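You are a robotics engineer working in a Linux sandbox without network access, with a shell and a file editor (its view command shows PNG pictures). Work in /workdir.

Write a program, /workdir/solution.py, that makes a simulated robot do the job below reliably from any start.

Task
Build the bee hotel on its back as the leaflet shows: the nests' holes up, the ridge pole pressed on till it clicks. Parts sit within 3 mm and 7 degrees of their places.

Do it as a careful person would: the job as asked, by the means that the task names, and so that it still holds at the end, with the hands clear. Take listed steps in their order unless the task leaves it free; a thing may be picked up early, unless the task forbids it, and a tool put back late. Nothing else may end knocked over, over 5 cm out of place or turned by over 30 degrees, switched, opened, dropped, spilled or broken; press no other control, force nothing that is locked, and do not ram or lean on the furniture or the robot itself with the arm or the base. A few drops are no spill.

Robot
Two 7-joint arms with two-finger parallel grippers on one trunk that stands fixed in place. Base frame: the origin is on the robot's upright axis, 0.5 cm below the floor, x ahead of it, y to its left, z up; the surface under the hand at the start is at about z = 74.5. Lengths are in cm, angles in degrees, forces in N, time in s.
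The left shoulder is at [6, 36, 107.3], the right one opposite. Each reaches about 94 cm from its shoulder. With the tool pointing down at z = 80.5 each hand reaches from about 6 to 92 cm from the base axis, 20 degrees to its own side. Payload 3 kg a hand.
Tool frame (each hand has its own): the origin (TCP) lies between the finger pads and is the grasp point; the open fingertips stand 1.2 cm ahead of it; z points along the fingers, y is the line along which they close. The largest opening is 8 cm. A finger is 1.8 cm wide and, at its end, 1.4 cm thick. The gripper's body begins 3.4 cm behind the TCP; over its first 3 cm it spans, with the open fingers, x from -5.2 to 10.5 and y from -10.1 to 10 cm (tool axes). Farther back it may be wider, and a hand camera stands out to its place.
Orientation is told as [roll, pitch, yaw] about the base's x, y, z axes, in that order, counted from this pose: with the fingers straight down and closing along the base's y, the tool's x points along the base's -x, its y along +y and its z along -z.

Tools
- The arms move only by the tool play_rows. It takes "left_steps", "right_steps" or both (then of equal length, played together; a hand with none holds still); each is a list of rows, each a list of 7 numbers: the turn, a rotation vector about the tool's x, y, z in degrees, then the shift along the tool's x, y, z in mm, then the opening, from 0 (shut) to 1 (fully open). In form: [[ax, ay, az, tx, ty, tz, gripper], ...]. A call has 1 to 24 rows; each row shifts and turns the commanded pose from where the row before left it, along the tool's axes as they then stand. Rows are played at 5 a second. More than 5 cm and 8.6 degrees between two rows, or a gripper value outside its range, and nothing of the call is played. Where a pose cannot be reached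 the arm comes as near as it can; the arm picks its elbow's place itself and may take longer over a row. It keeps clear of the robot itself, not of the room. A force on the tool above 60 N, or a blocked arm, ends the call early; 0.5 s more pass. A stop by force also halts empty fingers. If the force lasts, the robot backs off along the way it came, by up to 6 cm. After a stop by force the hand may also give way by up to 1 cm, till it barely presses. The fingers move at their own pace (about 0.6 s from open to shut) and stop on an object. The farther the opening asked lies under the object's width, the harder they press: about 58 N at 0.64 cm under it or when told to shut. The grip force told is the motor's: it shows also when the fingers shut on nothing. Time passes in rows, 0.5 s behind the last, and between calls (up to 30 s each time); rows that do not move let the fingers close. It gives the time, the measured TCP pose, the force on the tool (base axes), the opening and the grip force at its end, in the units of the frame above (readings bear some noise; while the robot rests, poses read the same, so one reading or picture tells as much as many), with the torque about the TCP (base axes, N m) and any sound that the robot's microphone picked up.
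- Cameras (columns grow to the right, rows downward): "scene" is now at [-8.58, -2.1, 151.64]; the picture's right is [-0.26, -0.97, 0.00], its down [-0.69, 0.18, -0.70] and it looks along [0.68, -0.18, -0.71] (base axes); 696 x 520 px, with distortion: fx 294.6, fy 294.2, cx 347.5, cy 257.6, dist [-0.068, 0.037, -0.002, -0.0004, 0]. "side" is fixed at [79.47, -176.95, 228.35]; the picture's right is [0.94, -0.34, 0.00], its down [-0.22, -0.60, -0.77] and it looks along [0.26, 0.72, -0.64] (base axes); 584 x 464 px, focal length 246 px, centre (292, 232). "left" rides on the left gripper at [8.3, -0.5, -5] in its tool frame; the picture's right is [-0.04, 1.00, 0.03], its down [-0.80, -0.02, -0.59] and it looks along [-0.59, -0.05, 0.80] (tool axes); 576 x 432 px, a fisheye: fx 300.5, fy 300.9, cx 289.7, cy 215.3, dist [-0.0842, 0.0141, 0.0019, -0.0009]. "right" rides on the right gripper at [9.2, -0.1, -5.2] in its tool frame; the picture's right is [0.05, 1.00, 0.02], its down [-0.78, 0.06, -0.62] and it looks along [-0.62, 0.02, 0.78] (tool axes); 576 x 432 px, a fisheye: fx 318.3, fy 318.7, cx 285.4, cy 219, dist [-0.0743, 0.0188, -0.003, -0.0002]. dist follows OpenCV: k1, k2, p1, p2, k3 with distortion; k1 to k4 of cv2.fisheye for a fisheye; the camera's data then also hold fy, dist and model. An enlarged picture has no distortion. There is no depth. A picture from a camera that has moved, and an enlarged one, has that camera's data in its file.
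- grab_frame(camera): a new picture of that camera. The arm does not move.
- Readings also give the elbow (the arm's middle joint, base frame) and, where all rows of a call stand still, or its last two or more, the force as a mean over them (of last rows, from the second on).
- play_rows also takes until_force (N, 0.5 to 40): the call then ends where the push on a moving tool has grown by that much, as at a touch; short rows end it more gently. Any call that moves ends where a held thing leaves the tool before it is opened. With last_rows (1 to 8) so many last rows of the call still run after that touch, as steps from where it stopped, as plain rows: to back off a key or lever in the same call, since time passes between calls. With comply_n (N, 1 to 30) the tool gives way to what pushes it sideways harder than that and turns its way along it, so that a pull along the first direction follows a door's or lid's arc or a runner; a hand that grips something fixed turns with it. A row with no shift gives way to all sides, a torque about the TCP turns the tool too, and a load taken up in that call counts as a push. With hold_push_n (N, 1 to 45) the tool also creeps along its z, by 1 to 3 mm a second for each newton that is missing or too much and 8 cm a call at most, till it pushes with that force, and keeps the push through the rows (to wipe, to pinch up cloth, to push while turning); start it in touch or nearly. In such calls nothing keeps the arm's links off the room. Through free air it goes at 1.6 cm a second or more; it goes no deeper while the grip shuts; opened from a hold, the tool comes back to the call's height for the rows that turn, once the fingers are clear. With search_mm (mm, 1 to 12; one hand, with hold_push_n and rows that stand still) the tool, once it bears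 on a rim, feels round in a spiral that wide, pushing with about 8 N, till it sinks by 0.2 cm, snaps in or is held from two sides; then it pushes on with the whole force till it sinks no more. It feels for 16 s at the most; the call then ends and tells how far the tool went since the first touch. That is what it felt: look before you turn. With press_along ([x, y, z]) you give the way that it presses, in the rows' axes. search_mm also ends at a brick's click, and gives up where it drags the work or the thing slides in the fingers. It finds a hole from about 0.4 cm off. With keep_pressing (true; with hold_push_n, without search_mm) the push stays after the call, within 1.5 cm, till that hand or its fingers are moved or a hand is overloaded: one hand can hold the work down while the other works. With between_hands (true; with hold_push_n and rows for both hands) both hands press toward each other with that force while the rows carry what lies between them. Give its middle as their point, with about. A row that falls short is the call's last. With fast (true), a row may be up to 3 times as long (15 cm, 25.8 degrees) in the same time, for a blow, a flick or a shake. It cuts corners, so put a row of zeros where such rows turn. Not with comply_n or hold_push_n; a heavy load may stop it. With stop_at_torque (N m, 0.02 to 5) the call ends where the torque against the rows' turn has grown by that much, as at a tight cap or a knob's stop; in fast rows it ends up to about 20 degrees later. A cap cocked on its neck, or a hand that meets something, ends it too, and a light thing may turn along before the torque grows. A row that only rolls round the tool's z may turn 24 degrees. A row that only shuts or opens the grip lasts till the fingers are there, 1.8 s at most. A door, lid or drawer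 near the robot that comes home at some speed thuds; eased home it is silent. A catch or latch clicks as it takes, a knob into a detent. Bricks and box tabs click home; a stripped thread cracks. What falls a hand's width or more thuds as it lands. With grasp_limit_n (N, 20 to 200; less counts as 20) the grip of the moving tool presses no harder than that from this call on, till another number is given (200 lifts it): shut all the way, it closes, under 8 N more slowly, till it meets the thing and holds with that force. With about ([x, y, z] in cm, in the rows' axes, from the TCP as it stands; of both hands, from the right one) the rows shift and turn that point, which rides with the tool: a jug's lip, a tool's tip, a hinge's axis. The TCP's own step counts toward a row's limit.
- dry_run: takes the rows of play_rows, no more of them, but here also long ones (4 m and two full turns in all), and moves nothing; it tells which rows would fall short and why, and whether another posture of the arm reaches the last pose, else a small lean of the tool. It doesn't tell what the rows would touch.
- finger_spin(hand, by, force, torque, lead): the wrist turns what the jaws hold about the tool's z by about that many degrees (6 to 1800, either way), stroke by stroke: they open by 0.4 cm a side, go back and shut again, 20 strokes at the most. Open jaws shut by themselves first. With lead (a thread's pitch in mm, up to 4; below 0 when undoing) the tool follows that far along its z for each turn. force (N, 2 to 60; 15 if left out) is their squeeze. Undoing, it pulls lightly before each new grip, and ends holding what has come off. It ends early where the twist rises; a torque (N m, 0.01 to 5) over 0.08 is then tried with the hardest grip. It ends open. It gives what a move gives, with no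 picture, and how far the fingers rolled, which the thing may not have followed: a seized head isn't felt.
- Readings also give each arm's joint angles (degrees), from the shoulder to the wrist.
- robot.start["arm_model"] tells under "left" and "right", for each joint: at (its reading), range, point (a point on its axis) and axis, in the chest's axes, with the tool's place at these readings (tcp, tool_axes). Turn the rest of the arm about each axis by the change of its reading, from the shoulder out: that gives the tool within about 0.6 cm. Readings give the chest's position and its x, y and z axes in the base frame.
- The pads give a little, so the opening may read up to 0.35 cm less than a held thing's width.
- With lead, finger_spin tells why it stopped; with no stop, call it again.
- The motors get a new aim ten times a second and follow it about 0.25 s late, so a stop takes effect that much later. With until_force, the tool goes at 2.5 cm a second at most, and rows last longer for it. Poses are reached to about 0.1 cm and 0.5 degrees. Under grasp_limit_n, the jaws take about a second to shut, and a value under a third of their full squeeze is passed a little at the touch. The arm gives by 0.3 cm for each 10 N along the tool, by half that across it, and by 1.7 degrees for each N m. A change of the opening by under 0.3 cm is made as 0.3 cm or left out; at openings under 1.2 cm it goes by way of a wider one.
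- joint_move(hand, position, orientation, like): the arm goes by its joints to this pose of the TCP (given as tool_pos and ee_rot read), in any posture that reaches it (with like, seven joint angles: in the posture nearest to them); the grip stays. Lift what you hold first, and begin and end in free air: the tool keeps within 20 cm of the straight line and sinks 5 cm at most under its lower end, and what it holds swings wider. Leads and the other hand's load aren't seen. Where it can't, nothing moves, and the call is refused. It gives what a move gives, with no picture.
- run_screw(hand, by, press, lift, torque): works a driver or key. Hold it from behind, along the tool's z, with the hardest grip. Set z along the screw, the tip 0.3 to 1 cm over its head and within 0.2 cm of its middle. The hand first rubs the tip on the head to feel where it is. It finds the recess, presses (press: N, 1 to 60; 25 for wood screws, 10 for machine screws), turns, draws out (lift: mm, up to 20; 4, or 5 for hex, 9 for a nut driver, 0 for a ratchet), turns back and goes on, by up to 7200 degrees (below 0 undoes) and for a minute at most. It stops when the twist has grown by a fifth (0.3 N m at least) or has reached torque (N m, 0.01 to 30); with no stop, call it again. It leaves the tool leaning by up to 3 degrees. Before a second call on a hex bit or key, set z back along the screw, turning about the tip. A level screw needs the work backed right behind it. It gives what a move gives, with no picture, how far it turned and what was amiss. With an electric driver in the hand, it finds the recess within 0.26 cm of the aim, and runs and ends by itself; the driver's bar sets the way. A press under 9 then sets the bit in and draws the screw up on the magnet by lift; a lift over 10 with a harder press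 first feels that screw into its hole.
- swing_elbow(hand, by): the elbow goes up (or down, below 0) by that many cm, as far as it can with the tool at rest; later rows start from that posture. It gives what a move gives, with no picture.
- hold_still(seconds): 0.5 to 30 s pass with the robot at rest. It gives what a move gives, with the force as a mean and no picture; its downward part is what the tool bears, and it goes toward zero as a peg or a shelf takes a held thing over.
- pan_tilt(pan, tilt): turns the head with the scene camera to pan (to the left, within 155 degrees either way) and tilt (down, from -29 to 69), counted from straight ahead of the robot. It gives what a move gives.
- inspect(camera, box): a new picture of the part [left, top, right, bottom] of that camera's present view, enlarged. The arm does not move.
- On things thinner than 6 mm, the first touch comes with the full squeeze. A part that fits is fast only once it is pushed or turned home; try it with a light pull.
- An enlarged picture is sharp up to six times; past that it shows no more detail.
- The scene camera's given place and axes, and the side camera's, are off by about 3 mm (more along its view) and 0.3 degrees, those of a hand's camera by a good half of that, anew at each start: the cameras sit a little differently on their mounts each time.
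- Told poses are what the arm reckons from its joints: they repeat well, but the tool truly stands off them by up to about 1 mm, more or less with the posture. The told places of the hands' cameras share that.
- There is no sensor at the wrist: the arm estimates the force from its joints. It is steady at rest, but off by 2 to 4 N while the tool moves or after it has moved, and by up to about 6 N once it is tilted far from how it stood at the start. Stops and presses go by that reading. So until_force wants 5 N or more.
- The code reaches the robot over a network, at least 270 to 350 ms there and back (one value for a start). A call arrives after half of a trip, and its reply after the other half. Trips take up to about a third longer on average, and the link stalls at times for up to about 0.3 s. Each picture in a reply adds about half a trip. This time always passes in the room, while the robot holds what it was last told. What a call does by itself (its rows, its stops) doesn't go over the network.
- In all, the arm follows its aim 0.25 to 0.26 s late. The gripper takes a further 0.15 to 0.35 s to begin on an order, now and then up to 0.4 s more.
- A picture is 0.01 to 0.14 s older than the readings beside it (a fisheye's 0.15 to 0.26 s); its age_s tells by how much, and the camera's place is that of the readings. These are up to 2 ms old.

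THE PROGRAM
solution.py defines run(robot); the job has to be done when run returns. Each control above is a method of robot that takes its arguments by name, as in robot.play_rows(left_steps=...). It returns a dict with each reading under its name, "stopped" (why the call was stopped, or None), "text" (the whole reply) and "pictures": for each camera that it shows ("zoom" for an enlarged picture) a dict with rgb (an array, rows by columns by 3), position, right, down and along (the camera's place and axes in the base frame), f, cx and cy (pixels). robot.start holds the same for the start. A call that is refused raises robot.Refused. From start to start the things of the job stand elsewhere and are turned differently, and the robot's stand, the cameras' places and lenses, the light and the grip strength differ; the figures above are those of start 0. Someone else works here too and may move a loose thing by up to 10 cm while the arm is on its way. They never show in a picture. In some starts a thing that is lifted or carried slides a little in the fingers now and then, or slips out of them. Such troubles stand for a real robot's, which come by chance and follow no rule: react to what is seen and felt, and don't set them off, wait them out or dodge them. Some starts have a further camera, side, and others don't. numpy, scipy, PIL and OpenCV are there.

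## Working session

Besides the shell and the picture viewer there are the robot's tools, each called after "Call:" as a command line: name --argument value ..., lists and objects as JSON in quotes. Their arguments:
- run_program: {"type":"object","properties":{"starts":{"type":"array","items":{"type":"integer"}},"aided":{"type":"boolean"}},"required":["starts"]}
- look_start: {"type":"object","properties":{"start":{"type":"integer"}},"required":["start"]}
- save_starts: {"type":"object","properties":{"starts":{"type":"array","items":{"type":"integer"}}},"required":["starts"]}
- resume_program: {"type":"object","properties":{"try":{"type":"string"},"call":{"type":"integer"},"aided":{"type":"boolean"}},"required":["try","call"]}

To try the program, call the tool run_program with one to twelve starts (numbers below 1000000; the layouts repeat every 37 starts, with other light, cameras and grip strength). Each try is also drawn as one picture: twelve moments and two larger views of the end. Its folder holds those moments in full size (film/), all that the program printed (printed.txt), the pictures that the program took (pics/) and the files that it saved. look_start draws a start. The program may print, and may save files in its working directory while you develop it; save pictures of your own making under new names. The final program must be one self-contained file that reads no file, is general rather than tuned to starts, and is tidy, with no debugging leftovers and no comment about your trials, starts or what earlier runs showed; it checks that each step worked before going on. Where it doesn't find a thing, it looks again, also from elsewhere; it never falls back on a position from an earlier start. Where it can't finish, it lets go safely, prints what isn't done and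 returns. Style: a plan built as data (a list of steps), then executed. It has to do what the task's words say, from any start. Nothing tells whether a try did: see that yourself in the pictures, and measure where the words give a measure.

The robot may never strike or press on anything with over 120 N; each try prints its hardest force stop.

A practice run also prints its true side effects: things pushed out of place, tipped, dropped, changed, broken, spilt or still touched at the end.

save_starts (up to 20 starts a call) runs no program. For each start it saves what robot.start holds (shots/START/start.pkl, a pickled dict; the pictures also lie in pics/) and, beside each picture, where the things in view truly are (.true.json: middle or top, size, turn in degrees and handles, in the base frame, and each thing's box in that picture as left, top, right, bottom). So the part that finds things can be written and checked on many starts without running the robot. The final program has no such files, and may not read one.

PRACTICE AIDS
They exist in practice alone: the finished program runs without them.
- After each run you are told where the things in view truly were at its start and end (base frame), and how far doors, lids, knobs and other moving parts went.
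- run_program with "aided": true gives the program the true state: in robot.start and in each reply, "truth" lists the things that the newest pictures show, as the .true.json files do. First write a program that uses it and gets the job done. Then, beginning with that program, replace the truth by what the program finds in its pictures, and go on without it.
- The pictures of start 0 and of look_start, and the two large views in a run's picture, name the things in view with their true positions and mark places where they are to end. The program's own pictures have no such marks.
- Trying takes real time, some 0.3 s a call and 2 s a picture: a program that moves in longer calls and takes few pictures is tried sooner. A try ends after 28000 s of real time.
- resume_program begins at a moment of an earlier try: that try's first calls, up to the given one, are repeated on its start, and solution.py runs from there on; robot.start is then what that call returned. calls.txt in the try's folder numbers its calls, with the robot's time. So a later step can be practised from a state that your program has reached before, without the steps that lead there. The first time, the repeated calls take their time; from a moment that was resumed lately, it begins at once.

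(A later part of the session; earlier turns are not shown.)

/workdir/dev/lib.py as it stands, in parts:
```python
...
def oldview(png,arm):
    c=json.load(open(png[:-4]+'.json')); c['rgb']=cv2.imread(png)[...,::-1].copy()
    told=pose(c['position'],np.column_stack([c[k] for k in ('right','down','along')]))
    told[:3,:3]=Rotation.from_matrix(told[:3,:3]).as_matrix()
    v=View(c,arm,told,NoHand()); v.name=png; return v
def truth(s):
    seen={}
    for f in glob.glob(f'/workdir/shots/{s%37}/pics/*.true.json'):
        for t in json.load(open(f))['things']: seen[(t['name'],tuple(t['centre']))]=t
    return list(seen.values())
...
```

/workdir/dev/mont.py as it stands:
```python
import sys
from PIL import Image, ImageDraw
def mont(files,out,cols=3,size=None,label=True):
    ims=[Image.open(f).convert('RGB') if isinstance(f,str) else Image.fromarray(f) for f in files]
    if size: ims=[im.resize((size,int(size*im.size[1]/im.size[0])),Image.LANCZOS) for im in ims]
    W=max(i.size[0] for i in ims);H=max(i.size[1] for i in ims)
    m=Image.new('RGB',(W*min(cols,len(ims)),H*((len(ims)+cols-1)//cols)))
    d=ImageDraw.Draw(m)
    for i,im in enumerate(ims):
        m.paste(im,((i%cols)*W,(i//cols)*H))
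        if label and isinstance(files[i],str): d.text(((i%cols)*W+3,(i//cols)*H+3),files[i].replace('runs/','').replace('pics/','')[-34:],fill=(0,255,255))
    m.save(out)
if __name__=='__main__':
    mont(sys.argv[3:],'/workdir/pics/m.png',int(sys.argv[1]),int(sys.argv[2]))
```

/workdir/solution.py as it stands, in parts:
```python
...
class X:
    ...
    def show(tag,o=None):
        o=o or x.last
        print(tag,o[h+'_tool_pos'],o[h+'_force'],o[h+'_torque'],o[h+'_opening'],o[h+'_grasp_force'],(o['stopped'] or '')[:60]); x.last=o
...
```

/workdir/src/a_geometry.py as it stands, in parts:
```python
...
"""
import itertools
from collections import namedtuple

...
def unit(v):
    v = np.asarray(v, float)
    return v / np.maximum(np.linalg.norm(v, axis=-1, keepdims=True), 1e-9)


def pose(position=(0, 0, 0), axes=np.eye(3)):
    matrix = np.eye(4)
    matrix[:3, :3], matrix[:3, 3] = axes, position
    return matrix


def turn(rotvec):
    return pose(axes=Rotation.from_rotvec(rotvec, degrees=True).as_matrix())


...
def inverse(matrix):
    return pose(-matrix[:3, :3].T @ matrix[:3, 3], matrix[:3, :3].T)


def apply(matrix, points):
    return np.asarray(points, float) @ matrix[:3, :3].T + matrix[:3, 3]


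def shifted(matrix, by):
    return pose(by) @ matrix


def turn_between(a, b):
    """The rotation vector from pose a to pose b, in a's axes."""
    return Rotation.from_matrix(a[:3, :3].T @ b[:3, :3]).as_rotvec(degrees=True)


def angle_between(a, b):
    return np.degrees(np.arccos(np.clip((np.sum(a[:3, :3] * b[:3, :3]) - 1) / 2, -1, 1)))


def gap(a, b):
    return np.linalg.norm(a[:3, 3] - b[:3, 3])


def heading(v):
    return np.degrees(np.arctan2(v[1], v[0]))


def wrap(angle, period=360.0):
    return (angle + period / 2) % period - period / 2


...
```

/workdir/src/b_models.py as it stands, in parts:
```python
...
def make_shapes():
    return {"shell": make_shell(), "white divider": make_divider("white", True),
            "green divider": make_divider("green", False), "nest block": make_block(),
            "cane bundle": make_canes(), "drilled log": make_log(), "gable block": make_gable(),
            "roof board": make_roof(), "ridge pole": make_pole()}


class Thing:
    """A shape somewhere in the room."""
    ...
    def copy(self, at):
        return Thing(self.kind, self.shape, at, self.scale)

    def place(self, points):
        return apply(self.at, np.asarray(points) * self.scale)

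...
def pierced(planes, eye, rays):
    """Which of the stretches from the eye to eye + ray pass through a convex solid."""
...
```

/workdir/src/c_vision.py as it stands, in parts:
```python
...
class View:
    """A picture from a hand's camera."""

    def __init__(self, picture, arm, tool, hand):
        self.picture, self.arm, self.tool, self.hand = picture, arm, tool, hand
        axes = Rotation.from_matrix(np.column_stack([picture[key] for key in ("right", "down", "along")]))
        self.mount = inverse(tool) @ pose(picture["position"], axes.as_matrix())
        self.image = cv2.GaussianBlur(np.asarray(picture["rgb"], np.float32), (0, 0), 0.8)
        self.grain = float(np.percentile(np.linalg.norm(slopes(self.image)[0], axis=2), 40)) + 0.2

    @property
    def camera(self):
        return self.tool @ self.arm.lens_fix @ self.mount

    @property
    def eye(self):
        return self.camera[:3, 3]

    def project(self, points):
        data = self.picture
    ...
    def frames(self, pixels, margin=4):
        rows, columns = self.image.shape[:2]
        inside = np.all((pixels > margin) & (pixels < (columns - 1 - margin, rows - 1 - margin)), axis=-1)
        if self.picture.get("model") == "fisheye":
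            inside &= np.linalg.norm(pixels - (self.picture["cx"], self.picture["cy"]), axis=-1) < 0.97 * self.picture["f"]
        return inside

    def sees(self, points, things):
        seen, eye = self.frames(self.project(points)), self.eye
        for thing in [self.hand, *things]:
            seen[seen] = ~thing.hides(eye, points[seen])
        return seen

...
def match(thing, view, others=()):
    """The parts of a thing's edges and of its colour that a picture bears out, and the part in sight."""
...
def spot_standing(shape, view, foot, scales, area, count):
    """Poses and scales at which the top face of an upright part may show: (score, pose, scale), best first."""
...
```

View /workdir/pics/m.png

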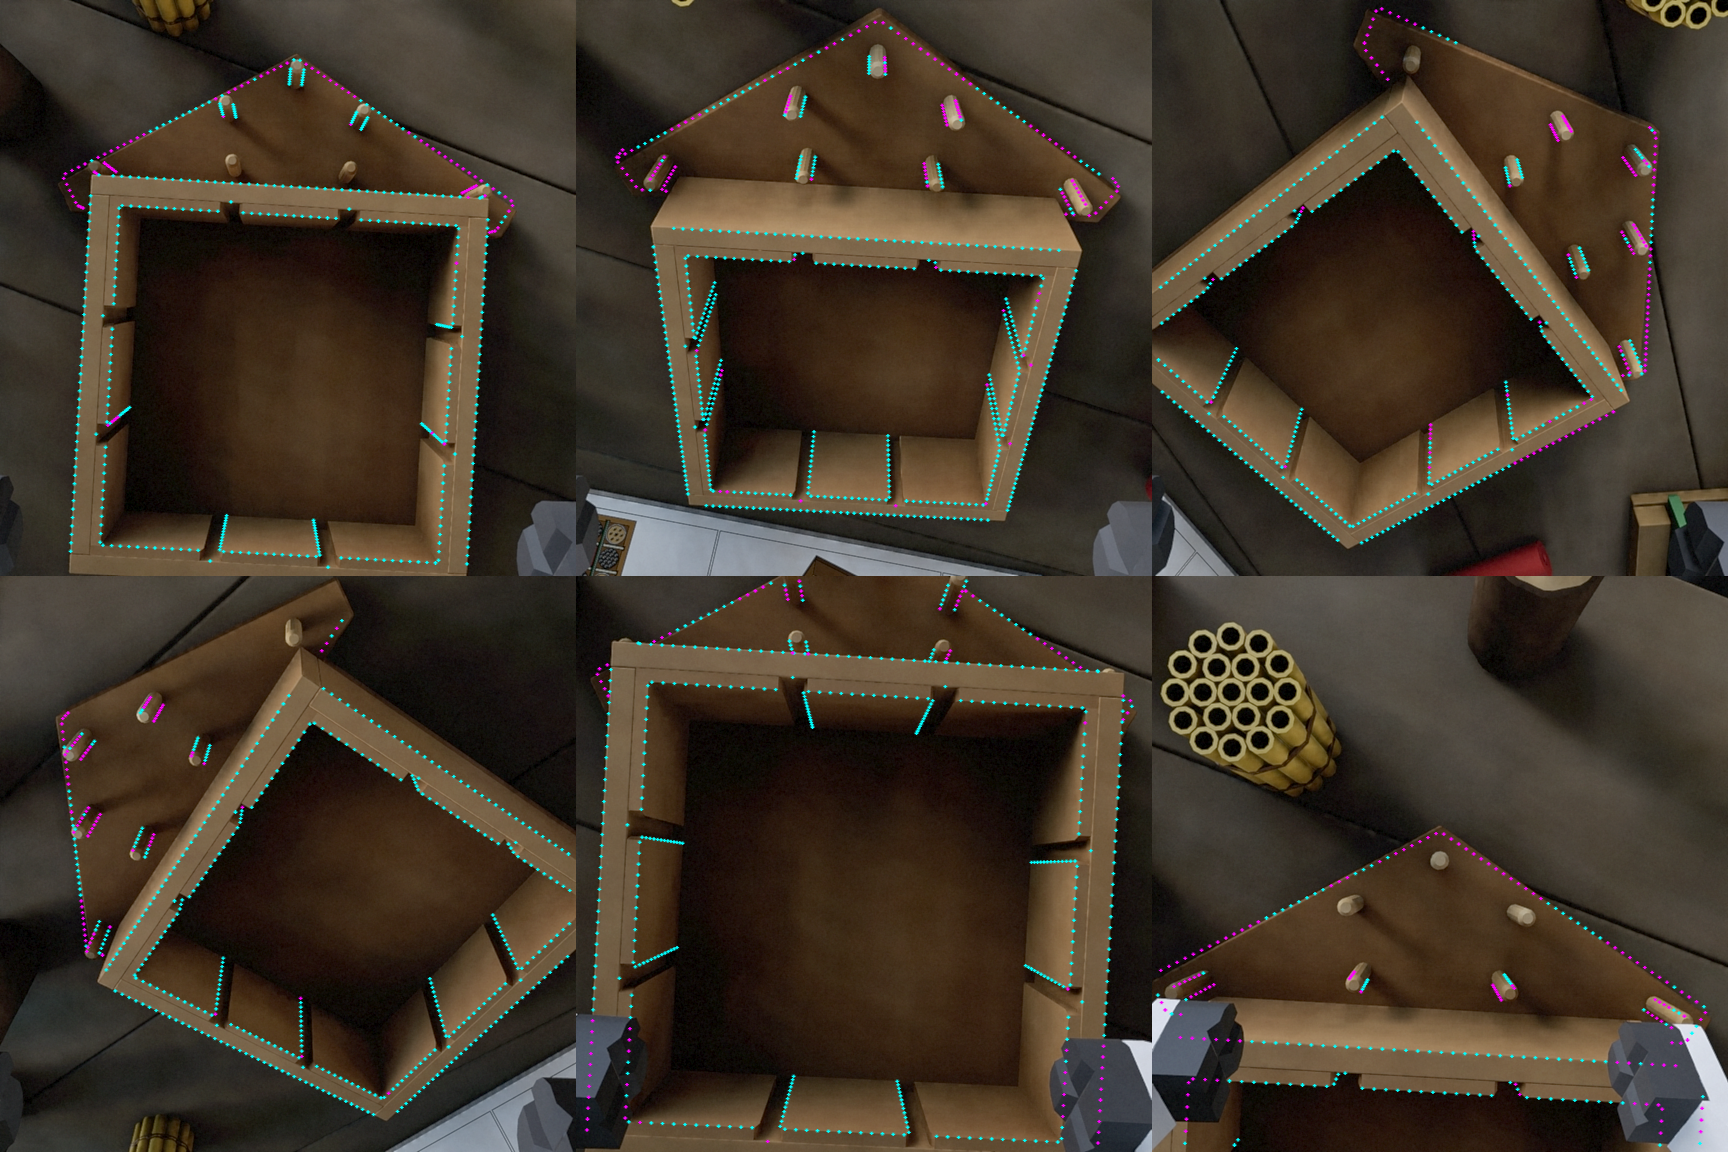

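```bash
cd /workdir && python3 - <<'E'
import pickle,numpy as np
s=pickle.load(open('shots/0/start.pkl','rb'))
print([k for k in s]); m=s['arm_model']; print(m['right'])
for n in (3,11,20):
    s=pickle.load(open(f'shots/{n}/start.pkl','rb')); print(n,s['chest position'],s['left_tool_pos'],s['right_tool_pos'],s['left_ee_rot'],list(s['pictures']))
import collections
print(collections.Counter(tuple(sorted(pickle.load(open(f'shots/{n}/start.pkl','rb'))['pictures'])) for n in range(40)))
for n in range(0,40,4):
    s=pickle.load(open(f'shots/{n}/start.pkl','rb'))
    print(n,s['left_tool_pos'],s['right_tool_pos'],[(h,p['rgb'].shape,p['f'],p.get('model'),np.round(np.array(p['position'])-s[h+'_tool_pos'],1).tolist(),np.round(p['along'],2).tolist()) for h,p in s['pictures'].items() if h=='left'])
E
cat dev/leaf.py | head -30
```

```text
['stopped', 'text', 't', 'left_tool_pos', 'left_ee_rot', 'left_force', 'left_torque', 'left_opening', 'left_grasp_force', 'left_joint angles', 'left_elbow', 'right_tool_pos', 'right_ee_rot', 'right_force', 'right_torque', 'right_opening', 'right_grasp_force', 'right_joint angles', 'right_elbow', 'chest position', 'chest axes', 'head pan, tilt', 'pictures', 'arm_model']
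{'at': [0.66, -35.02, 4.59, 152.44, 2.97, 62.54, 3.02], 'range': [[-164.0, 164.0], [-99.0, 99.0], [-164.0, 164.0], [6.0, 174.0], [-164.0, 164.0], [-33.0, 179.0], [-209.0, 119.0]], 'point': [[6.0, -36.0, 0.0], [6.0, -36.0, 0.0], [-12.13, -36.21, 25.88], [-5.41, -35.47, 30.6], [32.39, -33.03, 20.19], [32.39, -33.03, 20.19], [41.17, -32.56, 9.49]], 'axis': [[0.0, 0.0, 1.0], [-0.0115, 0.9999, 0.0], [-0.5738, -0.0066, 0.819], [-0.0769, 0.996, -0.0459], [0.886, 0.0472, -0.4613], [-0.0531, 0.9986, 0.0001], [-0.0002, 0.0001, -1.0]], 'slides': [False, False, False, False, False, False, False], 'tcp': [41.17, -32.56, -0.51], 'tool_axes': [[-1.0, -0.0004, 0.0002], [-0.0004, 1.0, 0.0001], [-0.0002, 0.0001, -1.0]]}
3 [-0.0, 0.01, 107.3] [60.61, 20.94, 106.53] [55.39, -29.03, 99.9] [0.0, 0.0, 0.0] ['scene', 'right', 'left', 'side']
11 [-0.0, 0.0, 107.3] [60.02, 17.42, 99.37] [54.96, -30.42, 108.06] [0.0, 0.0, 0.0] ['scene', 'right', 'left', 'side']
20 [0.03, -0.01, 107.3] [59.9, 35.53, 108.96] [48.56, -18.8, 103.63] [0.0, 0.0, 0.0] ['scene', 'right', 'left', 'side']
Counter({('left', 'right', 'scene', 'side'): 39, ('left', 'right', 'scene'): 1})
0 [64.92, 1.32, 99.93] [41.17, -32.56, 106.78] [('left', (432, 576, 3), 300.5, 'fisheye', [-8.4, -0.6, 4.9], [0.59, -0.05, -0.8])]
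4 [48.25, 37.68, 101.26] [48.16, -5.45, 101.78] [('left', (432, 576, 3), 315.9, 'fisheye', [-8.7, 0.2, 5.3], [0.58, 0.06, -0.81])]
8 [50.68, 23.01, 109.79] [53.6, -28.51, 107.73] [('left', (432, 576, 3), 296.8, 'fisheye', [-8.5, -0.4, 5.2], [0.56, 0.01, -0.83])]
12 [60.6, 24.47, 105.17] [56.66, -31.06, 106.83] [('left', (432, 576, 3), 326.1, 'fisheye', [-9.1, -0.3, 5.3], [0.58, -0.0, -0.81])]
16 [48.37, 33.21, 100.51] [66.91, -17.15, 108.39] [('left', (432, 576, 3), 309.0, 'fisheye', [-8.9, -0.4, 5.1], [0.54, -0.06, -0.84])]
20 [59.9, 35.53, 108.96] [48.56, -18.8, 103.63] [('left', (432, 576, 3), 321.1, 'fisheye', [-8.5, -0.5, 5.1], [0.6, -0.02, -0.8])]
24 [55.64, 26.97, 98.54] [62.47, -19.9, 105.27] [('left', (432, 576, 3), 318.3, 'fisheye', [-9.0, -0.1, 4.9], [0.62, -0.02, -0.79])]
28 [63.45, 2.04, 108.41] [44.71, -38.94, 106.98] [('left', (432, 576, 3), 305.1, 'fisheye', [-8.6, -0.4, 4.9], [0.5, 0.02, -0.86])]
32 [55.19, 23.39, 102.19] [50.86, -21.49, 100.69] [('left', (432, 576, 3), 323.7, 'fisheye', [-8.9, -0.2, 4.8], [0.49, -0.06, -0.87])]
36 [58.77, 20.04, 99.23] [48.29, -29.64, 104.39] [('left', (432, 576, 3), 286.6, 'fisheye', [-8.7, -0.6, 5.3], [0.56, 0.05, -0.83])]
import cv2,numpy as np,glob,pickle
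f=sorted(glob.glob('runs/006_start42/pics/*zoom.png'))[4]
im=cv2.imread(f)[::-1,::-1].copy(); k=576/333
src=np.float32([[1701-1665,742-666],[1905-1665,742-666],[1903-1665,914-666],[1696-1665,887-666]])*k
W,H=400,280
ref=cv2.warpPerspective(im,cv2.getPerspectiveTransform(src,np.float32([[0,0],[W,0],[W,H],[0,H]])),(W,H))
sift=cv2.SIFT_create(contrastThreshold=.02); k0,d0=sift.detectAndCompute(cv2.GaussianBlur(ref,(0,0),1),None)
out=[]
for s in range(40):
    P=pickle.load(open(f'shots/{s}/start.pkl','rb'))['pictures']; best=(0,np.zeros_like(ref))
    for c in ('scene','left','right'):
        p=P[c]; im=p['rgb'][...,::-1].copy()
        if c!='scene':
            K=np.array([[p['f'],0,p['cx']],[0,p['fy'],p['cy']],[0,0,1]]); K2=np.array([[500,0,700],[0,500,350],[0,0,1.]])
            im=cv2.fisheye.undistortImage(im,K,p['dist'],Knew=K2,new_size=(1400,900))
        else: im=cv2.resize(im[80:380,150:520],None,fx=3,fy=3,interpolation=cv2.INTER_CUBIC)
        k1,d1=sift.detectAndCompute(im,None)
        m=[a for a,b in cv2.BFMatcher().knnMatch(d0,d1,k=2) if a.distance<.85*b.distance]
        if len(m)<8: continue
        Hm,inl=cv2.findHomography(np.float32([k1[a.trainIdx].pt for a in m]),np.float32([k0[a.queryIdx].pt for a in m]),cv2.RANSAC,4)
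        if Hm is not None and inl.sum()>best[0]: best=(inl.sum(),cv2.warpPerspective(im,Hm,(W,H)))
    o=best[1].astype(float); o=np.clip(o/np.maximum(np.median(o,(0,1)),1)*220,0,255).astype('uint8'); out.append(cv2.resize(o[30:],(250,156),interpolation=cv2.INTER_AREA))
cv2.imwrite('pics/m.png',np.vstack([np.hstack(out[i:i+8]) for i in range(0,40,8)]))
```

```bash
cd /workdir && cat > src/d_arm.py <<'E'
# ---------------------------------------------------------------------------- the arms

POINTING_DOWN = np.diag([-1.0, 1.0, -1.0, 1.0])
FINGERTIP = 1.2
FULL_OPENING = 8.0
FLANGE, WRIST_OFFSET, WRIST_RADIUS = 20.7, 8.8, 6.5
FULL_STRETCH, EASY_STRETCH, LEAST_STRETCH = 71.6, 68.5, 27.0
ROLL_RANGE = 150


class Setback(Exception):
    """Something did not go as planned, and may go better from a fresh look."""


def hand_boxes(opening):
    """The fingers, the hand's body and the wrist as (low corner, high corner) in the tool frame."""
    half = opening / 2
    finger = [((-0.9, half, -0.55), (0.9, half + 1.4, FINGERTIP)),
              ((-1.0, half + 0.3, -1.3), (1.0, half + 1.95, -0.55)),
              ((-1.1, half + 0.8, -3.4), (1.1, half + 2.65, -1.3))]
    other = [((low[0], -high[1], low[2]), (high[0], -low[1], high[2])) for low, high in finger]
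    body = [((-2.3, -10.2, -10.5), (2.3, 10.2, -3.4)), ((-5.3, -2.0, -7.5), (-2.3, 2.0, -3.6)),
            ((2.3, -2.6, -10.0), (11.2, 2.6, -3.0)), ((-5.5, -5.5, -26.0), (5.5, 5.5, -10.0))]
    return np.array(finger + other + body)


class Hand:
    """The hand as something that hides things from its own camera."""

    def __init__(self, tool, opening):
        self.tool, self.opening = tool, opening

    def hides(self, eye, points):
        eye = apply(inverse(self.tool), eye)
        rays = apply(inverse(self.tool), points) - eye
        sides = np.vstack([np.eye(3), -np.eye(3)])
        return np.any([pierced(np.c_[sides, np.r_[-high, low] - np.tile((0.15, 0.02, 0.15), 2)], eye, rays)
                       for low, high in hand_boxes(self.opening)[:7]], axis=0)


def lean_of(tool):
    """The rotation vector that tips a tool from straight down to where it points."""
    return unit(np.cross(-Z, tool[:3, 2])) * np.degrees(np.arccos(np.clip(-tool[2, 2], -1, 1)))


def tool_pose(position, yaw=0.0, lean=(0, 0, 0)):
    return pose(position) @ turn(lean) @ turn(Z * yaw) @ POINTING_DOWN


class Arm:
    def __init__(self, robot, side):
        self.robot, self.side, self.sign = robot, side, 1 if side == "left" else -1
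        self.reply = robot.start
        self.shoulder = np.add(robot.start["chest position"], (6, 36 * self.sign, 0))
        self.asked = FULL_OPENING
        self.lens_fix = np.eye(4)
        self.sight = self.look()

    def read(self, name):
        return np.array(self.reply[f"{self.side}_{name}"], float)

    @property
    def tool(self):
        axes = Rotation.from_euler("xyz", self.read("ee_rot"), degrees=True).as_matrix()
        return pose(self.read("tool_pos"), axes) @ POINTING_DOWN

    def outward(self, point):
        return unit((point - self.shoulder) * (1, 1, 0))

    def wrist(self, tool):
        way, out = tool[:3, 2], self.outward(tool[:3, 3])
        return tool[:3, 3] - FLANGE * way - WRIST_OFFSET * unit(out - out @ way * way)

    def stretch(self, tool):
        return np.linalg.norm(self.wrist(tool) - self.shoulder)

    def roll(self, tool):
        """The hand's turn about its own axis, from the middle of its range."""
        yaw = heading(-(turn(-lean_of(tool)) @ tool)[:3, 0])
        return wrap(yaw - heading(self.outward(tool[:3, 3])) + 45 * self.sign)

    def reaches(self, tool, stretch=FULL_STRETCH):
        return LEAST_STRETCH < self.stretch(tool) < stretch and abs(self.roll(tool)) < ROLL_RANGE

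    def between(self, start, end, stride=4.0, swing=7.5):
        """Poses that lead from one pose to another, the way round that the wrist can turn."""
        first, last = (np.r_[tool[:3, 3], self.roll(tool) + heading(self.outward(tool[:3, 3])) - 45 * self.sign,
                             lean_of(tool)] for tool in (start, end))
        change = last - first
        count = int(max(np.linalg.norm(change[:3]) / stride, (abs(change[3]) + np.linalg.norm(change[4:])) / swing)) + 1
        return [tool_pose(v[:3], v[3], v[4:]) for v in np.linspace(first, last, count + 1)[1:]]

    def rows(self, waypoints, **pace):
        poses = [self.tool]
        for waypoint in waypoints:
            poses += self.between(poses[-1], waypoint, **pace)
        return [[*turn_between(a, b).tolist(), *(10 * (inverse(a) @ b)[:3, 3]).tolist(), self.asked / FULL_OPENING]
                for a, b in zip(poses, poses[1:])]

    def play(self, rows, **options):
        """Plays the rows and lets the arm come to rest; tells whether all of them ran."""
        rows = rows + [[0.0] * 6 + [self.asked / FULL_OPENING]] * 3
        for first in range(0, len(rows), 24):
            self.reply = self.robot.play_rows(**{f"{self.side}_steps": rows[first:first + 24]}, **options)
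            if self.reply["stopped"]:
                return False
        return True

    def move(self, *waypoints, stride=4.0):
        """Moves through free air."""
        if not self.play(self.rows(waypoints, stride=stride)):
            raise Setback(f"the {self.side} arm was stopped: {self.reply['stopped']}")
        if gap(self.tool, waypoints[-1]) > 1.5 or angle_between(self.tool, waypoints[-1]) > 4:
            raise Setback(f"the {self.side} arm fell short")

    def open_to(self, opening):
        self.asked = float(np.clip(opening, 0, FULL_OPENING))
        self.play([])

    def look(self, points=None):
        """A picture from where the hand is: the whole view, or an enlargement round these points."""
        if points is None:
            picture = self.robot.grab_frame(camera=self.side)["pictures"][self.side]
        else:
            pixels = self.sight.moved_to(self.tool).project(points)
            size = np.array(self.sight.image.shape[1::-1])
            half = min(np.ptp(pixels, axis=0).max() / 2 + 8, 180)
            middle = np.clip((pixels.min(axis=0) + pixels.max(axis=0)) / 2, half, size - 1 - half)
            window = np.r_[middle - half, middle + half].round().astype(int).tolist()
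            picture = self.robot.inspect(camera=self.side, box=window)["pictures"]["zoom"]
        return View(picture, self, self.tool, self.read("opening"))

    def aimed_at(self, point, distance, yaw, slant):
        """The tool pose from which the point shows clear of the fingers, seen so far off the vertical."""
        tool = tool_pose(point, yaw, (24 - slant) * turn(Z * yaw)[:3, 1])
        return tool @ pose(-self.sight.mount[:3, 3] - distance * turn(Y * -24)[:3, 2])


E
python3 - <<'E'
s=open('/workdir/src/c_vision.py').read()
s=s.replace('''    def __init__(self, picture, arm, tool, hand):
        self.picture, self.arm, self.tool, self.hand = picture, arm, tool, hand
''','''    def __init__(self, picture, arm, tool, opening):
        self.picture, self.arm, self.tool, self.opening = picture, arm, tool, opening
''')
s=s.replace('''    @property
    def camera(self):''','''    def moved_to(self, tool):
        """The same camera at another tool pose, to tell where things would show."""
        other = copy.copy(self)
        other.tool = tool
        return other

    @property
    def camera(self):''')
s=s.replace("[self.hand, *things]","[Hand(self.tool, self.opening), *things]")
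open('/workdir/src/c_vision.py','w').write(s)
s=open('/workdir/src/a_geometry.py').read()
s=s.replace("import itertools\n","import copy\nimport itertools\n")
open('/workdir/src/a_geometry.py','w').write(s)
E
cat > dev/hooks.py <<'E'

# ---- dev hooks
import pickle as _pk, time as _time, os as _os
np.set_printoptions(precision=2, suppress=True, linewidth=170)
_LOG = open('log.txt', 'w'); _N = [0]; _T0 = _time.time(); _LAST = {'t': 0}
def log(*a): print('[%4.0f|%4.0f]' % (_time.time() - _T0, _LAST['t']), *a, file=_LOG, flush=True)
def desc(T): return '(%.2f %.2f %.2f|yaw %.1f tilt %.1f)' % (*T[:3, 3], heading(T[:3, 0]), np.degrees(np.arccos(np.clip(T[2, 2], -1, 1))))
_look = Arm.look
_STATE = [lambda: None]
def _dlook(self, points=None, tag=None):
    v = _look(self, points); v.number = _N[0]; _N[0] += 1
    p = dict(v.picture); p['rgb'] = cv2.imencode('.png', np.asarray(p['rgb']))[1]
    _pk.dump(dict(picture=p, side=self.side, tool=v.tool, opening=v.opening, lens_fix=self.lens_fix, tag=tag, state=_STATE[0](), joints=self.read('joint angles')), open('v%03d.pkl' % v.number, 'wb'))
    return v
Arm.look = _dlook
E
cat > dev/build.sh <<'E'
#!/bin/bash
# build.sh [extra files...] : concatenates src + extras into solution.py
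cd /workdir; cat src/[a-z]_*.py "$@" > solution.py; python3 -m py_compile solution.py && wc -l solution.py
E
chmod +x dev/build.sh
cat >> dev/lib.py <<'E'

class OffArm(Arm):
    def __init__(s,side):
        s.side=side; s.sign=1 if side=='left' else -1; s.shoulder=np.array([6,36*s.sign,107.3]); s.lens_fix=np.eye(4); s.asked=8.
def loadviews(folder,numbers=None,fix=False):
    arms={h:OffArm(h) for h in ('left','right')}; out=[]
    fs=sorted(glob.glob(folder+'/**/v[0-9][0-9][0-9].pkl',recursive=True))
    for f in fs:
        n=int(f[-7:-4])
        if numbers is not None and n not in numbers and n>1: continue
        d=pickle.load(open(f,'rb')); d['picture']['rgb']=cv2.imdecode(d['picture']['rgb'],1); a=arms[d['side']]
        v=View(d['picture'],a,d['tool'],d['opening']); v.number=n; v.tag=d['tag']; v.d=d
        if not hasattr(a,'sight'): a.sight=v
        if fix: a.lens_fix=d['lens_fix']
        if numbers is None or n in numbers: out.append(v)
    return out,arms
E
cat > dev/x_survey.py <<'E'
def run(robot):
    arms=[Arm(robot,s) for s in ('left','right')]
    for a in arms:
        t=a.tool; up=shifted(t,Z*(117-t[2,3])); a.move(up,tool_pose((36,58*a.sign,117)))
    for a in arms:
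        for x,y in ((49,60),(68,48),(49,36),(68,16),(49,12)):
            a.move(tool_pose((x,y*a.sign,117)))
            a.look([(x-11,y*a.sign,78),(x+48,y*a.sign,78)],tag='survey')
            if y!=60: a.look(tag='wide')
        a.move(tool_pose((36,58*a.sign,117)))
    a=arms[1]
    for rows in (a.rows([tool_pose((60,-40,100),90),tool_pose((60,-40,85),90)],stride=60,swing=60), a.rows([tool_pose((60,-40,100),90),tool_pose((99,-40,85),90),tool_pose((60,-40,100),90)],stride=60,swing=60)):
        r=robot.dry_run(right_steps=rows); log(r)
E
dev/build.sh dev/hooks.py dev/x_survey.py; df -h /workdir | tail -1
```

```text
740 solution.py
/dev/vda        252G  1.7G   80G   3% /
```

Call:
run_program --starts '[0]'

```text
start 0: the program ran to its end; ended at 53 s after 36 calls; force stops 0; side effects: none; picture: runs/008_start0/film.png
truly, at the start (base frame, cm): bee hotel shell middle [64.6, -27.9, 77.4], turned 100.0 degrees; slotted divider middle [50.2, 2.4, 77.5], turned 69.0 degrees; slotted divider middle [54.0, 1.0, 77.5], turned 69.0 degrees; slotted divider middle [57.8, -0.5, 77.5], turned 69.0 degrees; slotted divider middle [61.5, -1.9, 77.5], turned 69.0 degrees; drilled log middle [44.5, -64.5, 77.7], turned -57.0 degrees; cane bundle middle [48.8, -13.3, 77.7], turned -7.0 degrees; drilled log middle [44.6, -28.7, 77.7], turned -12.0 degrees; cane bundle middle [73.8, -49.2, 77.7], turned -16.0 degrees; slotted nest block middle [46.7, -46.2, 77.7], turned -14.0 degrees; cane bundle middle [51.3, -36.5, 77.7], turned -16.0 degrees; drilled log middle [58.3, -43.3, 77.7], turned -16.0 degrees; cane bundle middle [55.5, -56.2, 77.7], turned 17.0 degrees; drilled log middle [64.0, -54.0, 77.7], turned -37.0 degrees; gable block middle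 [80.1, 11.7, 76.7], turned 29.0 degrees; roof board middle [60.9, 16.7, 79.1], turned -119.0 degrees
truly, at the end (base frame, cm): bee hotel shell middle [64.6, -27.9, 77.4], turned 100.0 degrees; slotted divider middle [50.2, 2.4, 77.5], turned 69.0 degrees; slotted divider middle [54.0, 1.0, 77.5], turned 69.0 degrees; slotted divider middle [57.8, -0.5, 77.5], turned 69.0 degrees; slotted divider middle [61.5, -1.9, 77.5], turned 69.0 degrees; drilled log middle [44.5, -64.5, 77.7], turned -57.0 degrees; cane bundle middle [48.8, -13.3, 77.7], turned -7.0 degrees; drilled log middle [44.6, -28.7, 77.7], turned -12.0 degrees; cane bundle middle [73.8, -49.2, 77.7], turned -16.0 degrees; slotted nest block middle [46.7, -46.2, 77.7], turned -14.0 degrees; cane bundle middle [51.3, -36.5, 77.7], turned -16.0 degrees; drilled log middle [58.3, -43.3, 77.7], turned -16.0 degrees; cane bundle middle [55.5, -56.2, 77.7], turned 17.0 degrees; drilled log middle [64.0, -54.0, 77.7], turned -37.0 degrees; gable block middle [80.1, 11.7, 76.7], turned 29.0 degrees; roof board middle [60.9, 16.7, 79.1], turned -119.0 degrees
```

```bash
cd /workdir && ls runs/008_start0 runs/008_start0/* | head -50 | tr '\n' ' '; cat $(find runs/008_start0 -name log.txt); python3 dev/mont.py 5 350 runs/008_start0/pics/*zoom.png
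```

```text
runs/008_start0/calls.txt runs/008_start0/film.png runs/008_start0/log.txt runs/008_start0/printed.txt runs/008_start0/solution.py runs/008_start0/v000.pkl runs/008_start0/v001.pkl runs/008_start0/v002.pkl runs/008_start0/v003.pkl runs/008_start0/v004.pkl runs/008_start0/v005.pkl runs/008_start0/v006.pkl runs/008_start0/v007.pkl runs/008_start0/v008.pkl runs/008_start0/v009.pkl runs/008_start0/v010.pkl runs/008_start0/v011.pkl runs/008_start0/v012.pkl runs/008_start0/v013.pkl runs/008_start0/v014.pkl runs/008_start0/v015.pkl runs/008_start0/v016.pkl runs/008_start0/v017.pkl runs/008_start0/v018.pkl runs/008_start0/v019.pkl  runs/008_start0: calls.txt film film.png log.txt pics printed.txt solution.py v000.pkl v001.pkl v002.pkl v003.pkl v004.pkl v005.pkl v006.pkl v007.pkl v008.pkl v009.pkl v010.pkl v011.pkl v012.pkl v013.pkl v014.pkl v015.pkl [  46|   0] {'stopped': None, 'text': 'every row is in reach', 'every row is in reach': '', 'pictures': {}}
[  47|   0] {'stopped': None, 'text': 'right hand would fall short: row 3, 4 (row 3: the arm is stretched; short by 13.4 cm and 0.0 degrees; another posture of the arm reaches the last pose)', 'right hand would fall short': 'row 3, 4 (row 3: the arm is stretched; short by 13.4 cm and 0.0 degrees; another posture of the arm reaches the last pose)', 'pictures': {}}
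```

View /workdir/pics/m.png

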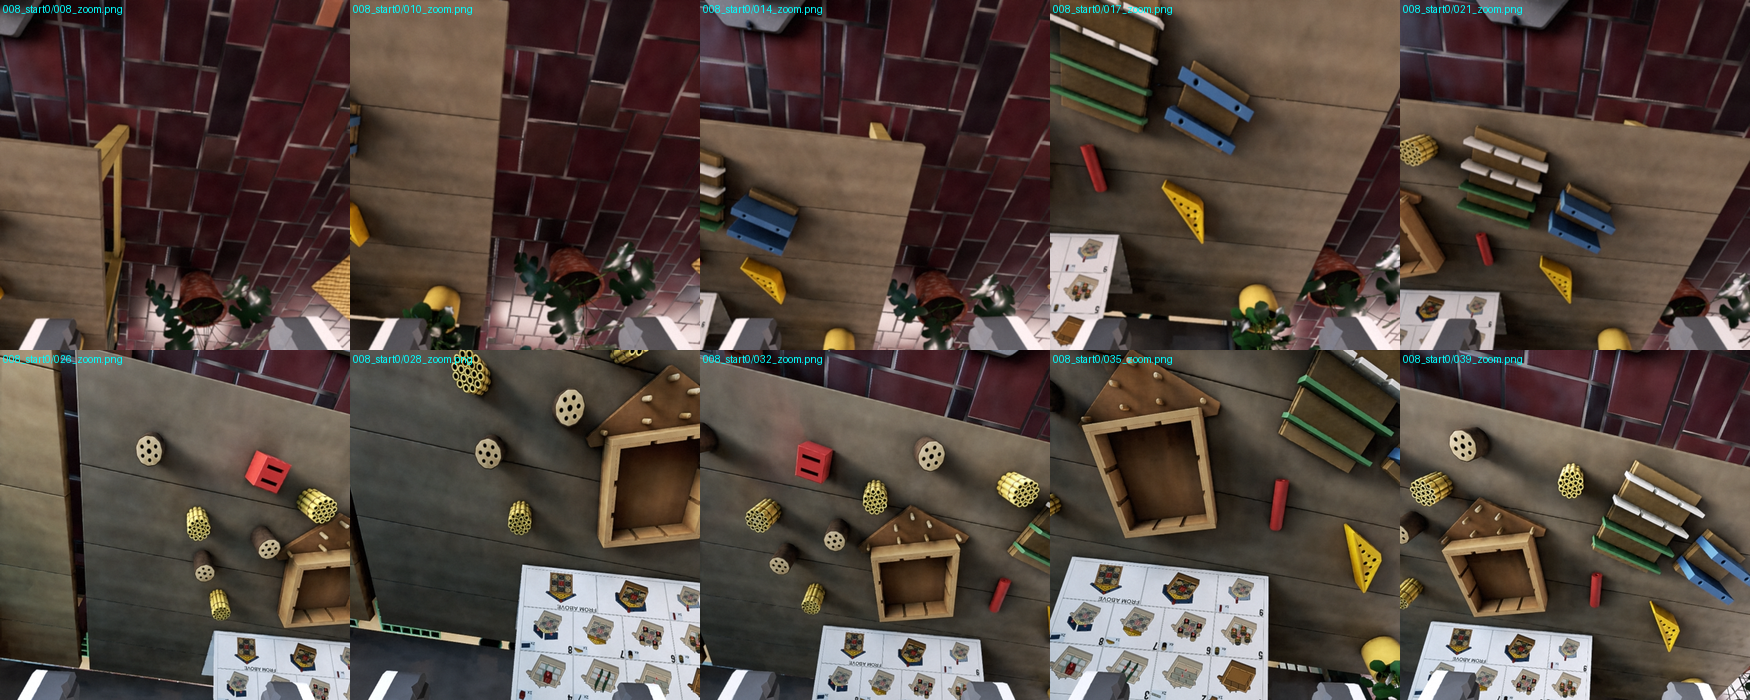

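```bash
cd /workdir/dev && sed -i 's/v=View(c,arm,told,NoHand())/v=View(c,arm,told@pose((0,0,-60)),8.)/' lib.py && cat > t2.py <<'E'
from lib import *
S=make_shapes()
V,A=loadviews('/workdir/runs/008_start0'); V=[v for v in V if v.tag=='survey']
T=truth(0)
def area(v,z):
    g=box(np.arange(30,105,2.),np.arange(-85,85,2.),[z]); g=g[v.frames(v.project(g))]; return np.array([g.min(0)[:2]-2,g.max(0)[:2]+2])
for kind in S:
    if kind=='ridge pole': continue
    t0=time.time(); res=[]
    for v in V:
        for sc,at,s in spot_standing(S[kind],v,74.0 if kind=='shell' else 74.55,(.9,.94,.98,1.02,1.06) if kind=='shell' else (1.0,),area(v,80),2 if kind=='shell' else 4):
            th=Thing(kind,S[kind],at,s); fit(th,[v],scale_play=.03*(kind=='shell')); m=match(th,v)
            d,n=min((np.linalg.norm(np.array(t['centre'])-(th.middle if kind!='shell' else th.place((0,3.46,2.9)))),t['name']) for t in T)
            res.append((round(float(sc),2),v.number,np.round(m,2).tolist(),round(float(d),2),n[:9],round(th.scale,3)))
    print(kind,round(time.time()-t0,1)); print('  ',*sorted(res,reverse=True)[:16])
E
python3 t2.py 2>&1 | sed 's/np.float64//g'
```

```text
shell 4.2
   (0.77, 16, [0.78, 1.0, 1.0], 4.97, 'bee hotel', (1.005)) (0.63, 18, [0.67, 1.0, 1.0], 5.26, 'bee hotel', (1.004)) (0.62, 14, [0.68, 1.0, 1.0], 5.55, 'bee hotel', (1.006)) (0.45, 12, [0.68, 0.98, 0.81], 4.67, 'bee hotel', (1.002)) (0.44, 18, [0.28, 0.79, 1.0], 1.91, 'slotted d', (0.926)) (0.43, 2, [0.38, 0.54, 1.0], 47.87, 'roof boar', (0.865)) (0.42, 3, [0.32, 0.53, 0.93], 62.77, 'roof boar', (0.895)) (0.41, 3, [0.23, 0.57, 1.0], 40.35, 'roof boar', (0.893)) (0.41, 2, [0.33, 0.74, 1.0], 41.52, 'roof boar', (0.923)) (0.39, 5, [0.39, 0.7, 0.9], 52.58, 'roof boar', (0.895)) (0.39, 5, [0.23, 0.63, 1.0], 33.94, 'roof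 boar', (0.892)) (0.31, 11, [0.55, 1.0, 0.68], 4.69, 'bee hotel', (1.073)) (0.31, 7, [0.16, 1.0, 1.0], 17.6, 'roof boar', (1.051)) (0.3, 9, [0.62, 0.61, 0.74], 18.04, 'slotted d', (0.865)) (0.29, 14, [0.25, 1.0, 1.0], 11.3, 'cane bund', (0.893)) (0.29, 11, [0.22, 0.16, 1.0], 29.17, 'cane bund', (0.898))
white divider 5.9
   (0.88, 7, [0.9, 0.85, 0.98], 0.83, 'slotted d', (1.0)) (0.84, 18, [0.78, 0.98, 1.0], 0.95, 'slotted d', (1.0)) (0.8, 18, [0.67, 0.74, 1.0], 0.81, 'slotted d', (1.0)) (0.78, 5, [0.7, 0.37, 1.0], 33.16, 'roof boar', (1.0)) (0.76, 12, [0.32, 0.2, 1.0], 40.13, 'cane bund', (1.0)) (0.76, 9, [0.84, 0.05, 1.0], 19.73, 'roof boar', (1.0)) (0.75, 18, [0.36, 0.07, 1.0], 13.04, 'drilled l', (1.0)) (0.74, 9, [0.42, 0.25, 1.0], 14.76, 'slotted d', (1.0)) (0.73, 9, [0.78, 0.6, 1.0], 0.94, 'slotted d', (1.0)) (0.72, 11, [0.29, 0.11, 1.0], 29.57, 'cane bund', (1.0)) (0.68, 11, [0.29, 0.04, 1.0], 31.41, 'cane bund', (1.0)) (0.67, 11, [0.36, 0.04, 1.0], 11.66, 'slotted n', (1.0)) (0.66, 9, [0.74, 0.74, 1.0], 0.88, 'slotted d', (1.0)) (0.65, 3, [0.3, 0.15, 1.0], 33.72, 'roof boar', (1.0)) (0.65, 2, [0.32, 0.05, 1.0], 52.26, 'roof boar', (1.0)) (0.64, 18, [0.4, 0.99, 1.0], 4.65, 'drilled l', (1.0))
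green divider 5.1
   (0.89, 16, [0.84, 0.69, 1.0], 1.03, 'slotted d', (1.0)) (0.89, 16, [0.7, 0.75, 1.0], 0.96, 'slotted d', (1.0)) (0.85, 7, [0.79, 0.44, 0.99], 0.87, 'slotted d', (1.0)) (0.84, 18, [0.65, 0.7, 1.0], 1.16, 'slotted d', (1.0)) (0.82, 7, [0.69, 0.67, 0.98], 0.92, 'slotted d', (1.0)) (0.8, 9, [0.58, 0.68, 1.0], 0.88, 'slotted d', (1.0)) (0.79, 18, [0.61, 0.69, 1.0], 1.1, 'slotted d', (1.0)) (0.77, 9, [0.54, 0.65, 1.0], 0.91, 'slotted d', (1.0)) (0.72, 12, [0.35, 0.49, 1.0], 39.65, 'cane bund', (1.0)) (0.68, 12, [0.31, 0.02, 1.0], 37.8, 'cane bund', (1.0)) (0.56, 11, [0.29, 0.05, 1.0], 33.68, 'cane bund', (1.0)) (0.5, 16, [0.42, 0.34, 1.0], 7.04, 'slotted d', (1.0)) (0.5, 14, [0.47, 0.47, 0.74], 2.43, 'slotted d', (1.0)) (0.5, 12, [0.17, 0.16, 1.0], 40.21, 'cane bund', (1.0)) (0.49, 16, [0.45, 0.37, 0.94], 6.5, 'slotted d', (1.0)) (0.44, 18, [0.29, 0.36, 1.0], 6.63, 'slotted d', (1.0))
nest block 8.5
   (0.69, 14, [0.96, 0.99, 1.0], 0.1, 'slotted n', (1.0)) (0.64, 11, [0.98, 1.0, 1.0], 0.18, 'slotted n', (1.0)) (0.34, 7, [0.22, 0.28, 1.0], 7.24, 'slotted d', (1.0)) (0.34, 7, [0.21, 0.32, 1.0], 10.74, 'slotted d', (1.0)) (0.31, 9, [0.21, 0.35, 1.0], 8.84, 'slotted d', (1.0)) (0.31, 5, [0.09, 0.78, 1.0], 43.9, 'roof boar', (1.0)) (0.31, 2, [0.15, 0.57, 1.0], 46.65, 'roof boar', (1.0)) (0.3, 3, [0.12, 0.55, 1.0], 34.54, 'roof boar', (1.0)) (0.3, 2, [0.26, 0.46, 1.0], 41.01, 'roof boar', (1.0)) (0.29, 3, [0.17, 0.72, 1.0], 52.72, 'roof boar', (1.0)) (0.29, 2, [0.04, 0.76, 1.0], 60.12, 'roof boar', (1.0)) (0.28, 9, [0.21, 0.51, 1.0], 20.57, 'slotted d', (1.0)) (0.28, 5, [0.29, 0.57, 1.0], 36.24, 'roof boar', (1.0)) (0.28, 5, [0.19, 0.72, 1.0], 37.97, 'roof boar', (1.0)) (0.28, 3, [0.36, 0.51, 1.0], 35.68, 'roof boar', (1.0)) (0.28, 3, [0.25, 0.79, 1.0], 34.84, 'roof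 boar', (1.0))
cane bundle 2.4
   (0.69, 12, [0.7, 0.99, 0.96], 0.09, 'cane bund', (1.0)) (0.68, 14, [0.58, 1.0, 1.0], 0.35, 'cane bund', (1.0)) (0.67, 18, [0.56, 0.98, 1.0], 0.25, 'cane bund', (1.0)) (0.67, 11, [0.55, 1.0, 1.0], 0.31, 'cane bund', (1.0)) (0.62, 11, [0.54, 1.0, 1.0], 0.41, 'cane bund', (1.0)) (0.61, 14, [0.47, 1.0, 1.0], 0.3, 'cane bund', (1.0)) (0.6, 12, [0.52, 1.0, 1.0], 0.17, 'cane bund', (1.0)) (0.55, 18, [0.56, 1.0, 1.0], 0.25, 'cane bund', (1.0)) (0.52, 14, [0.6, 1.0, 1.0], 0.28, 'cane bund', (1.0)) (0.48, 11, [0.56, 1.0, 1.0], 0.32, 'cane bund', (1.0)) (0.47, 9, [0.45, 1.0, 0.92], 0.57, 'cane bund', (1.0)) (0.43, 14, [0.48, 1.0, 1.0], 0.33, 'cane bund', (1.0)) (0.33, 12, [0.19, 0.78, 1.0], 2.18, 'cane bund', (1.0)) (0.29, 11, [0.28, 0.46, 1.0], 3.38, 'cane bund', (1.0)) (0.28, 12, [0.31, 0.37, 1.0], 2.27, 'cane bund', (1.0)) (0.27, 9, [0.23, 1.0, 1.0], 3.43, 'cane bund', (1.0))
drilled log 3.3
   (0.88, 18, [0.84, 1.0, 1.0], 0.18, 'drilled l', (1.0)) (0.88, 12, [0.98, 1.0, 1.0], 0.17, 'drilled l', (1.0)) (0.88, 12, [0.96, 1.0, 1.0], 0.07, 'drilled l', (1.0)) (0.87, 14, [0.91, 1.0, 1.0], 0.16, 'drilled l', (1.0)) (0.86, 11, [0.98, 1.0, 1.0], 0.13, 'drilled l', (1.0)) (0.84, 14, [0.86, 1.0, 1.0], 0.24, 'drilled l', (1.0)) (0.84, 11, [0.82, 1.0, 1.0], 0.34, 'drilled l', (1.0)) (0.81, 14, [0.76, 1.0, 1.0], 0.21, 'drilled l', (1.0)) (0.81, 11, [0.82, 1.0, 1.0], 0.22, 'drilled l', (1.0)) (0.42, 18, [0.23, 1.0, 1.0], 2.52, 'cane bund', (1.0)) (0.4, 14, [0.16, 1.0, 1.0], 3.26, 'cane bund', (1.0)) (0.35, 12, [0.18, 1.0, 1.0], 1.61, 'cane bund', (1.0)) (0.34, 11, [0.32, 1.0, 1.0], 1.47, 'cane bund', (1.0)) (0.3, 18, [0.17, 1.0, 0.97], 5.65, 'cane bund', (1.0)) (0.29, 3, [0.21, 0.77, 1.0], 48.13, 'roof boar', (1.0)) (0.29, 2, [0.26, 0.84, 1.0], 60.02, 'gable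 blo', (1.0))
gable block 9.1
   (0.81, 7, [0.92, 0.99, 1.0], 0.51, 'gable blo', (1.0)) (0.8, 18, [0.95, 0.98, 1.0], 0.32, 'gable blo', (1.0)) (0.74, 9, [0.87, 0.97, 1.0], 0.56, 'gable blo', (1.0)) (0.65, 5, [0.87, 0.99, 1.0], 0.57, 'gable blo', (1.0)) (0.62, 16, [0.84, 0.99, 1.0], 0.27, 'gable blo', (1.0)) (0.31, 18, [0.32, 0.42, 1.0], 6.07, 'gable blo', (1.0)) (0.31, 9, [0.34, 0.53, 1.0], 3.64, 'gable blo', (1.0)) (0.29, 2, [0.38, 0.4, 1.0], 34.25, 'roof boar', (1.0)) (0.28, 2, [0.37, 0.27, 1.0], 33.38, 'gable blo', (1.0)) (0.27, 16, [0.19, 0.53, 1.0], 5.02, 'gable blo', (1.0)) (0.27, 2, [0.28, 0.3, 1.0], 33.32, 'roof boar', (1.0)) (0.26, 14, [0.23, 0.08, 1.0], 4.87, 'bee hotel', (1.0)) (0.25, 12, [0.18, 0.1, 1.0], 1.03, 'cane bund', (1.0)) (0.25, 11, [0.27, 0.28, 1.0], 1.76, 'cane bund', (1.0)) (0.25, 5, [0.23, 0.63, 1.0], 5.9, 'gable blo', (1.0)) (0.25, 5, [0.16, 0.62, 1.0], 2.34, 'gable blo', (1.0))
roof board 4.0
   (0.86, 7, [0.86, 0.99, 1.0], 0.96, 'roof boar', (1.0)) (0.84, 7, [0.9, 0.8, 1.0], 4.96, 'roof boar', (1.0)) (0.75, 5, [0.62, 0.9, 1.0], 1.08, 'roof boar', (1.0)) (0.74, 9, [0.66, 0.84, 1.0], 0.79, 'roof boar', (1.0)) (0.71, 18, [0.89, 0.83, 1.0], 5.23, 'roof boar', (1.0)) (0.71, 9, [0.69, 0.79, 1.0], 5.19, 'roof boar', (1.0)) (0.71, 5, [0.82, 0.95, 1.0], 5.44, 'roof boar', (1.0)) (0.64, 18, [0.36, 0.63, 1.0], 4.21, 'roof boar', (1.0)) (0.54, 18, [0.23, 0.56, 1.0], 7.33, 'roof boar', (1.0)) (0.44, 18, [0.83, 0.91, 0.92], 1.15, 'roof boar', (1.0)) (0.37, 7, [0.38, 0.59, 1.0], 6.03, 'roof boar', (1.0)) (0.36, 7, [0.42, 0.46, 1.0], 6.91, 'roof boar', (1.0)) (0.34, 9, [0.26, 0.45, 1.0], 6.18, 'roof boar', (1.0)) (0.33, 9, [0.15, 0.38, 1.0], 6.47, 'roof boar', (1.0)) (0.32, 5, [0.29, 0.47, 0.95], 7.06, 'roof boar', (1.0)) (0.31, 5, [0.25, 0.41, 1.0], 5.78, 'roof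 boar', (1.0))
```

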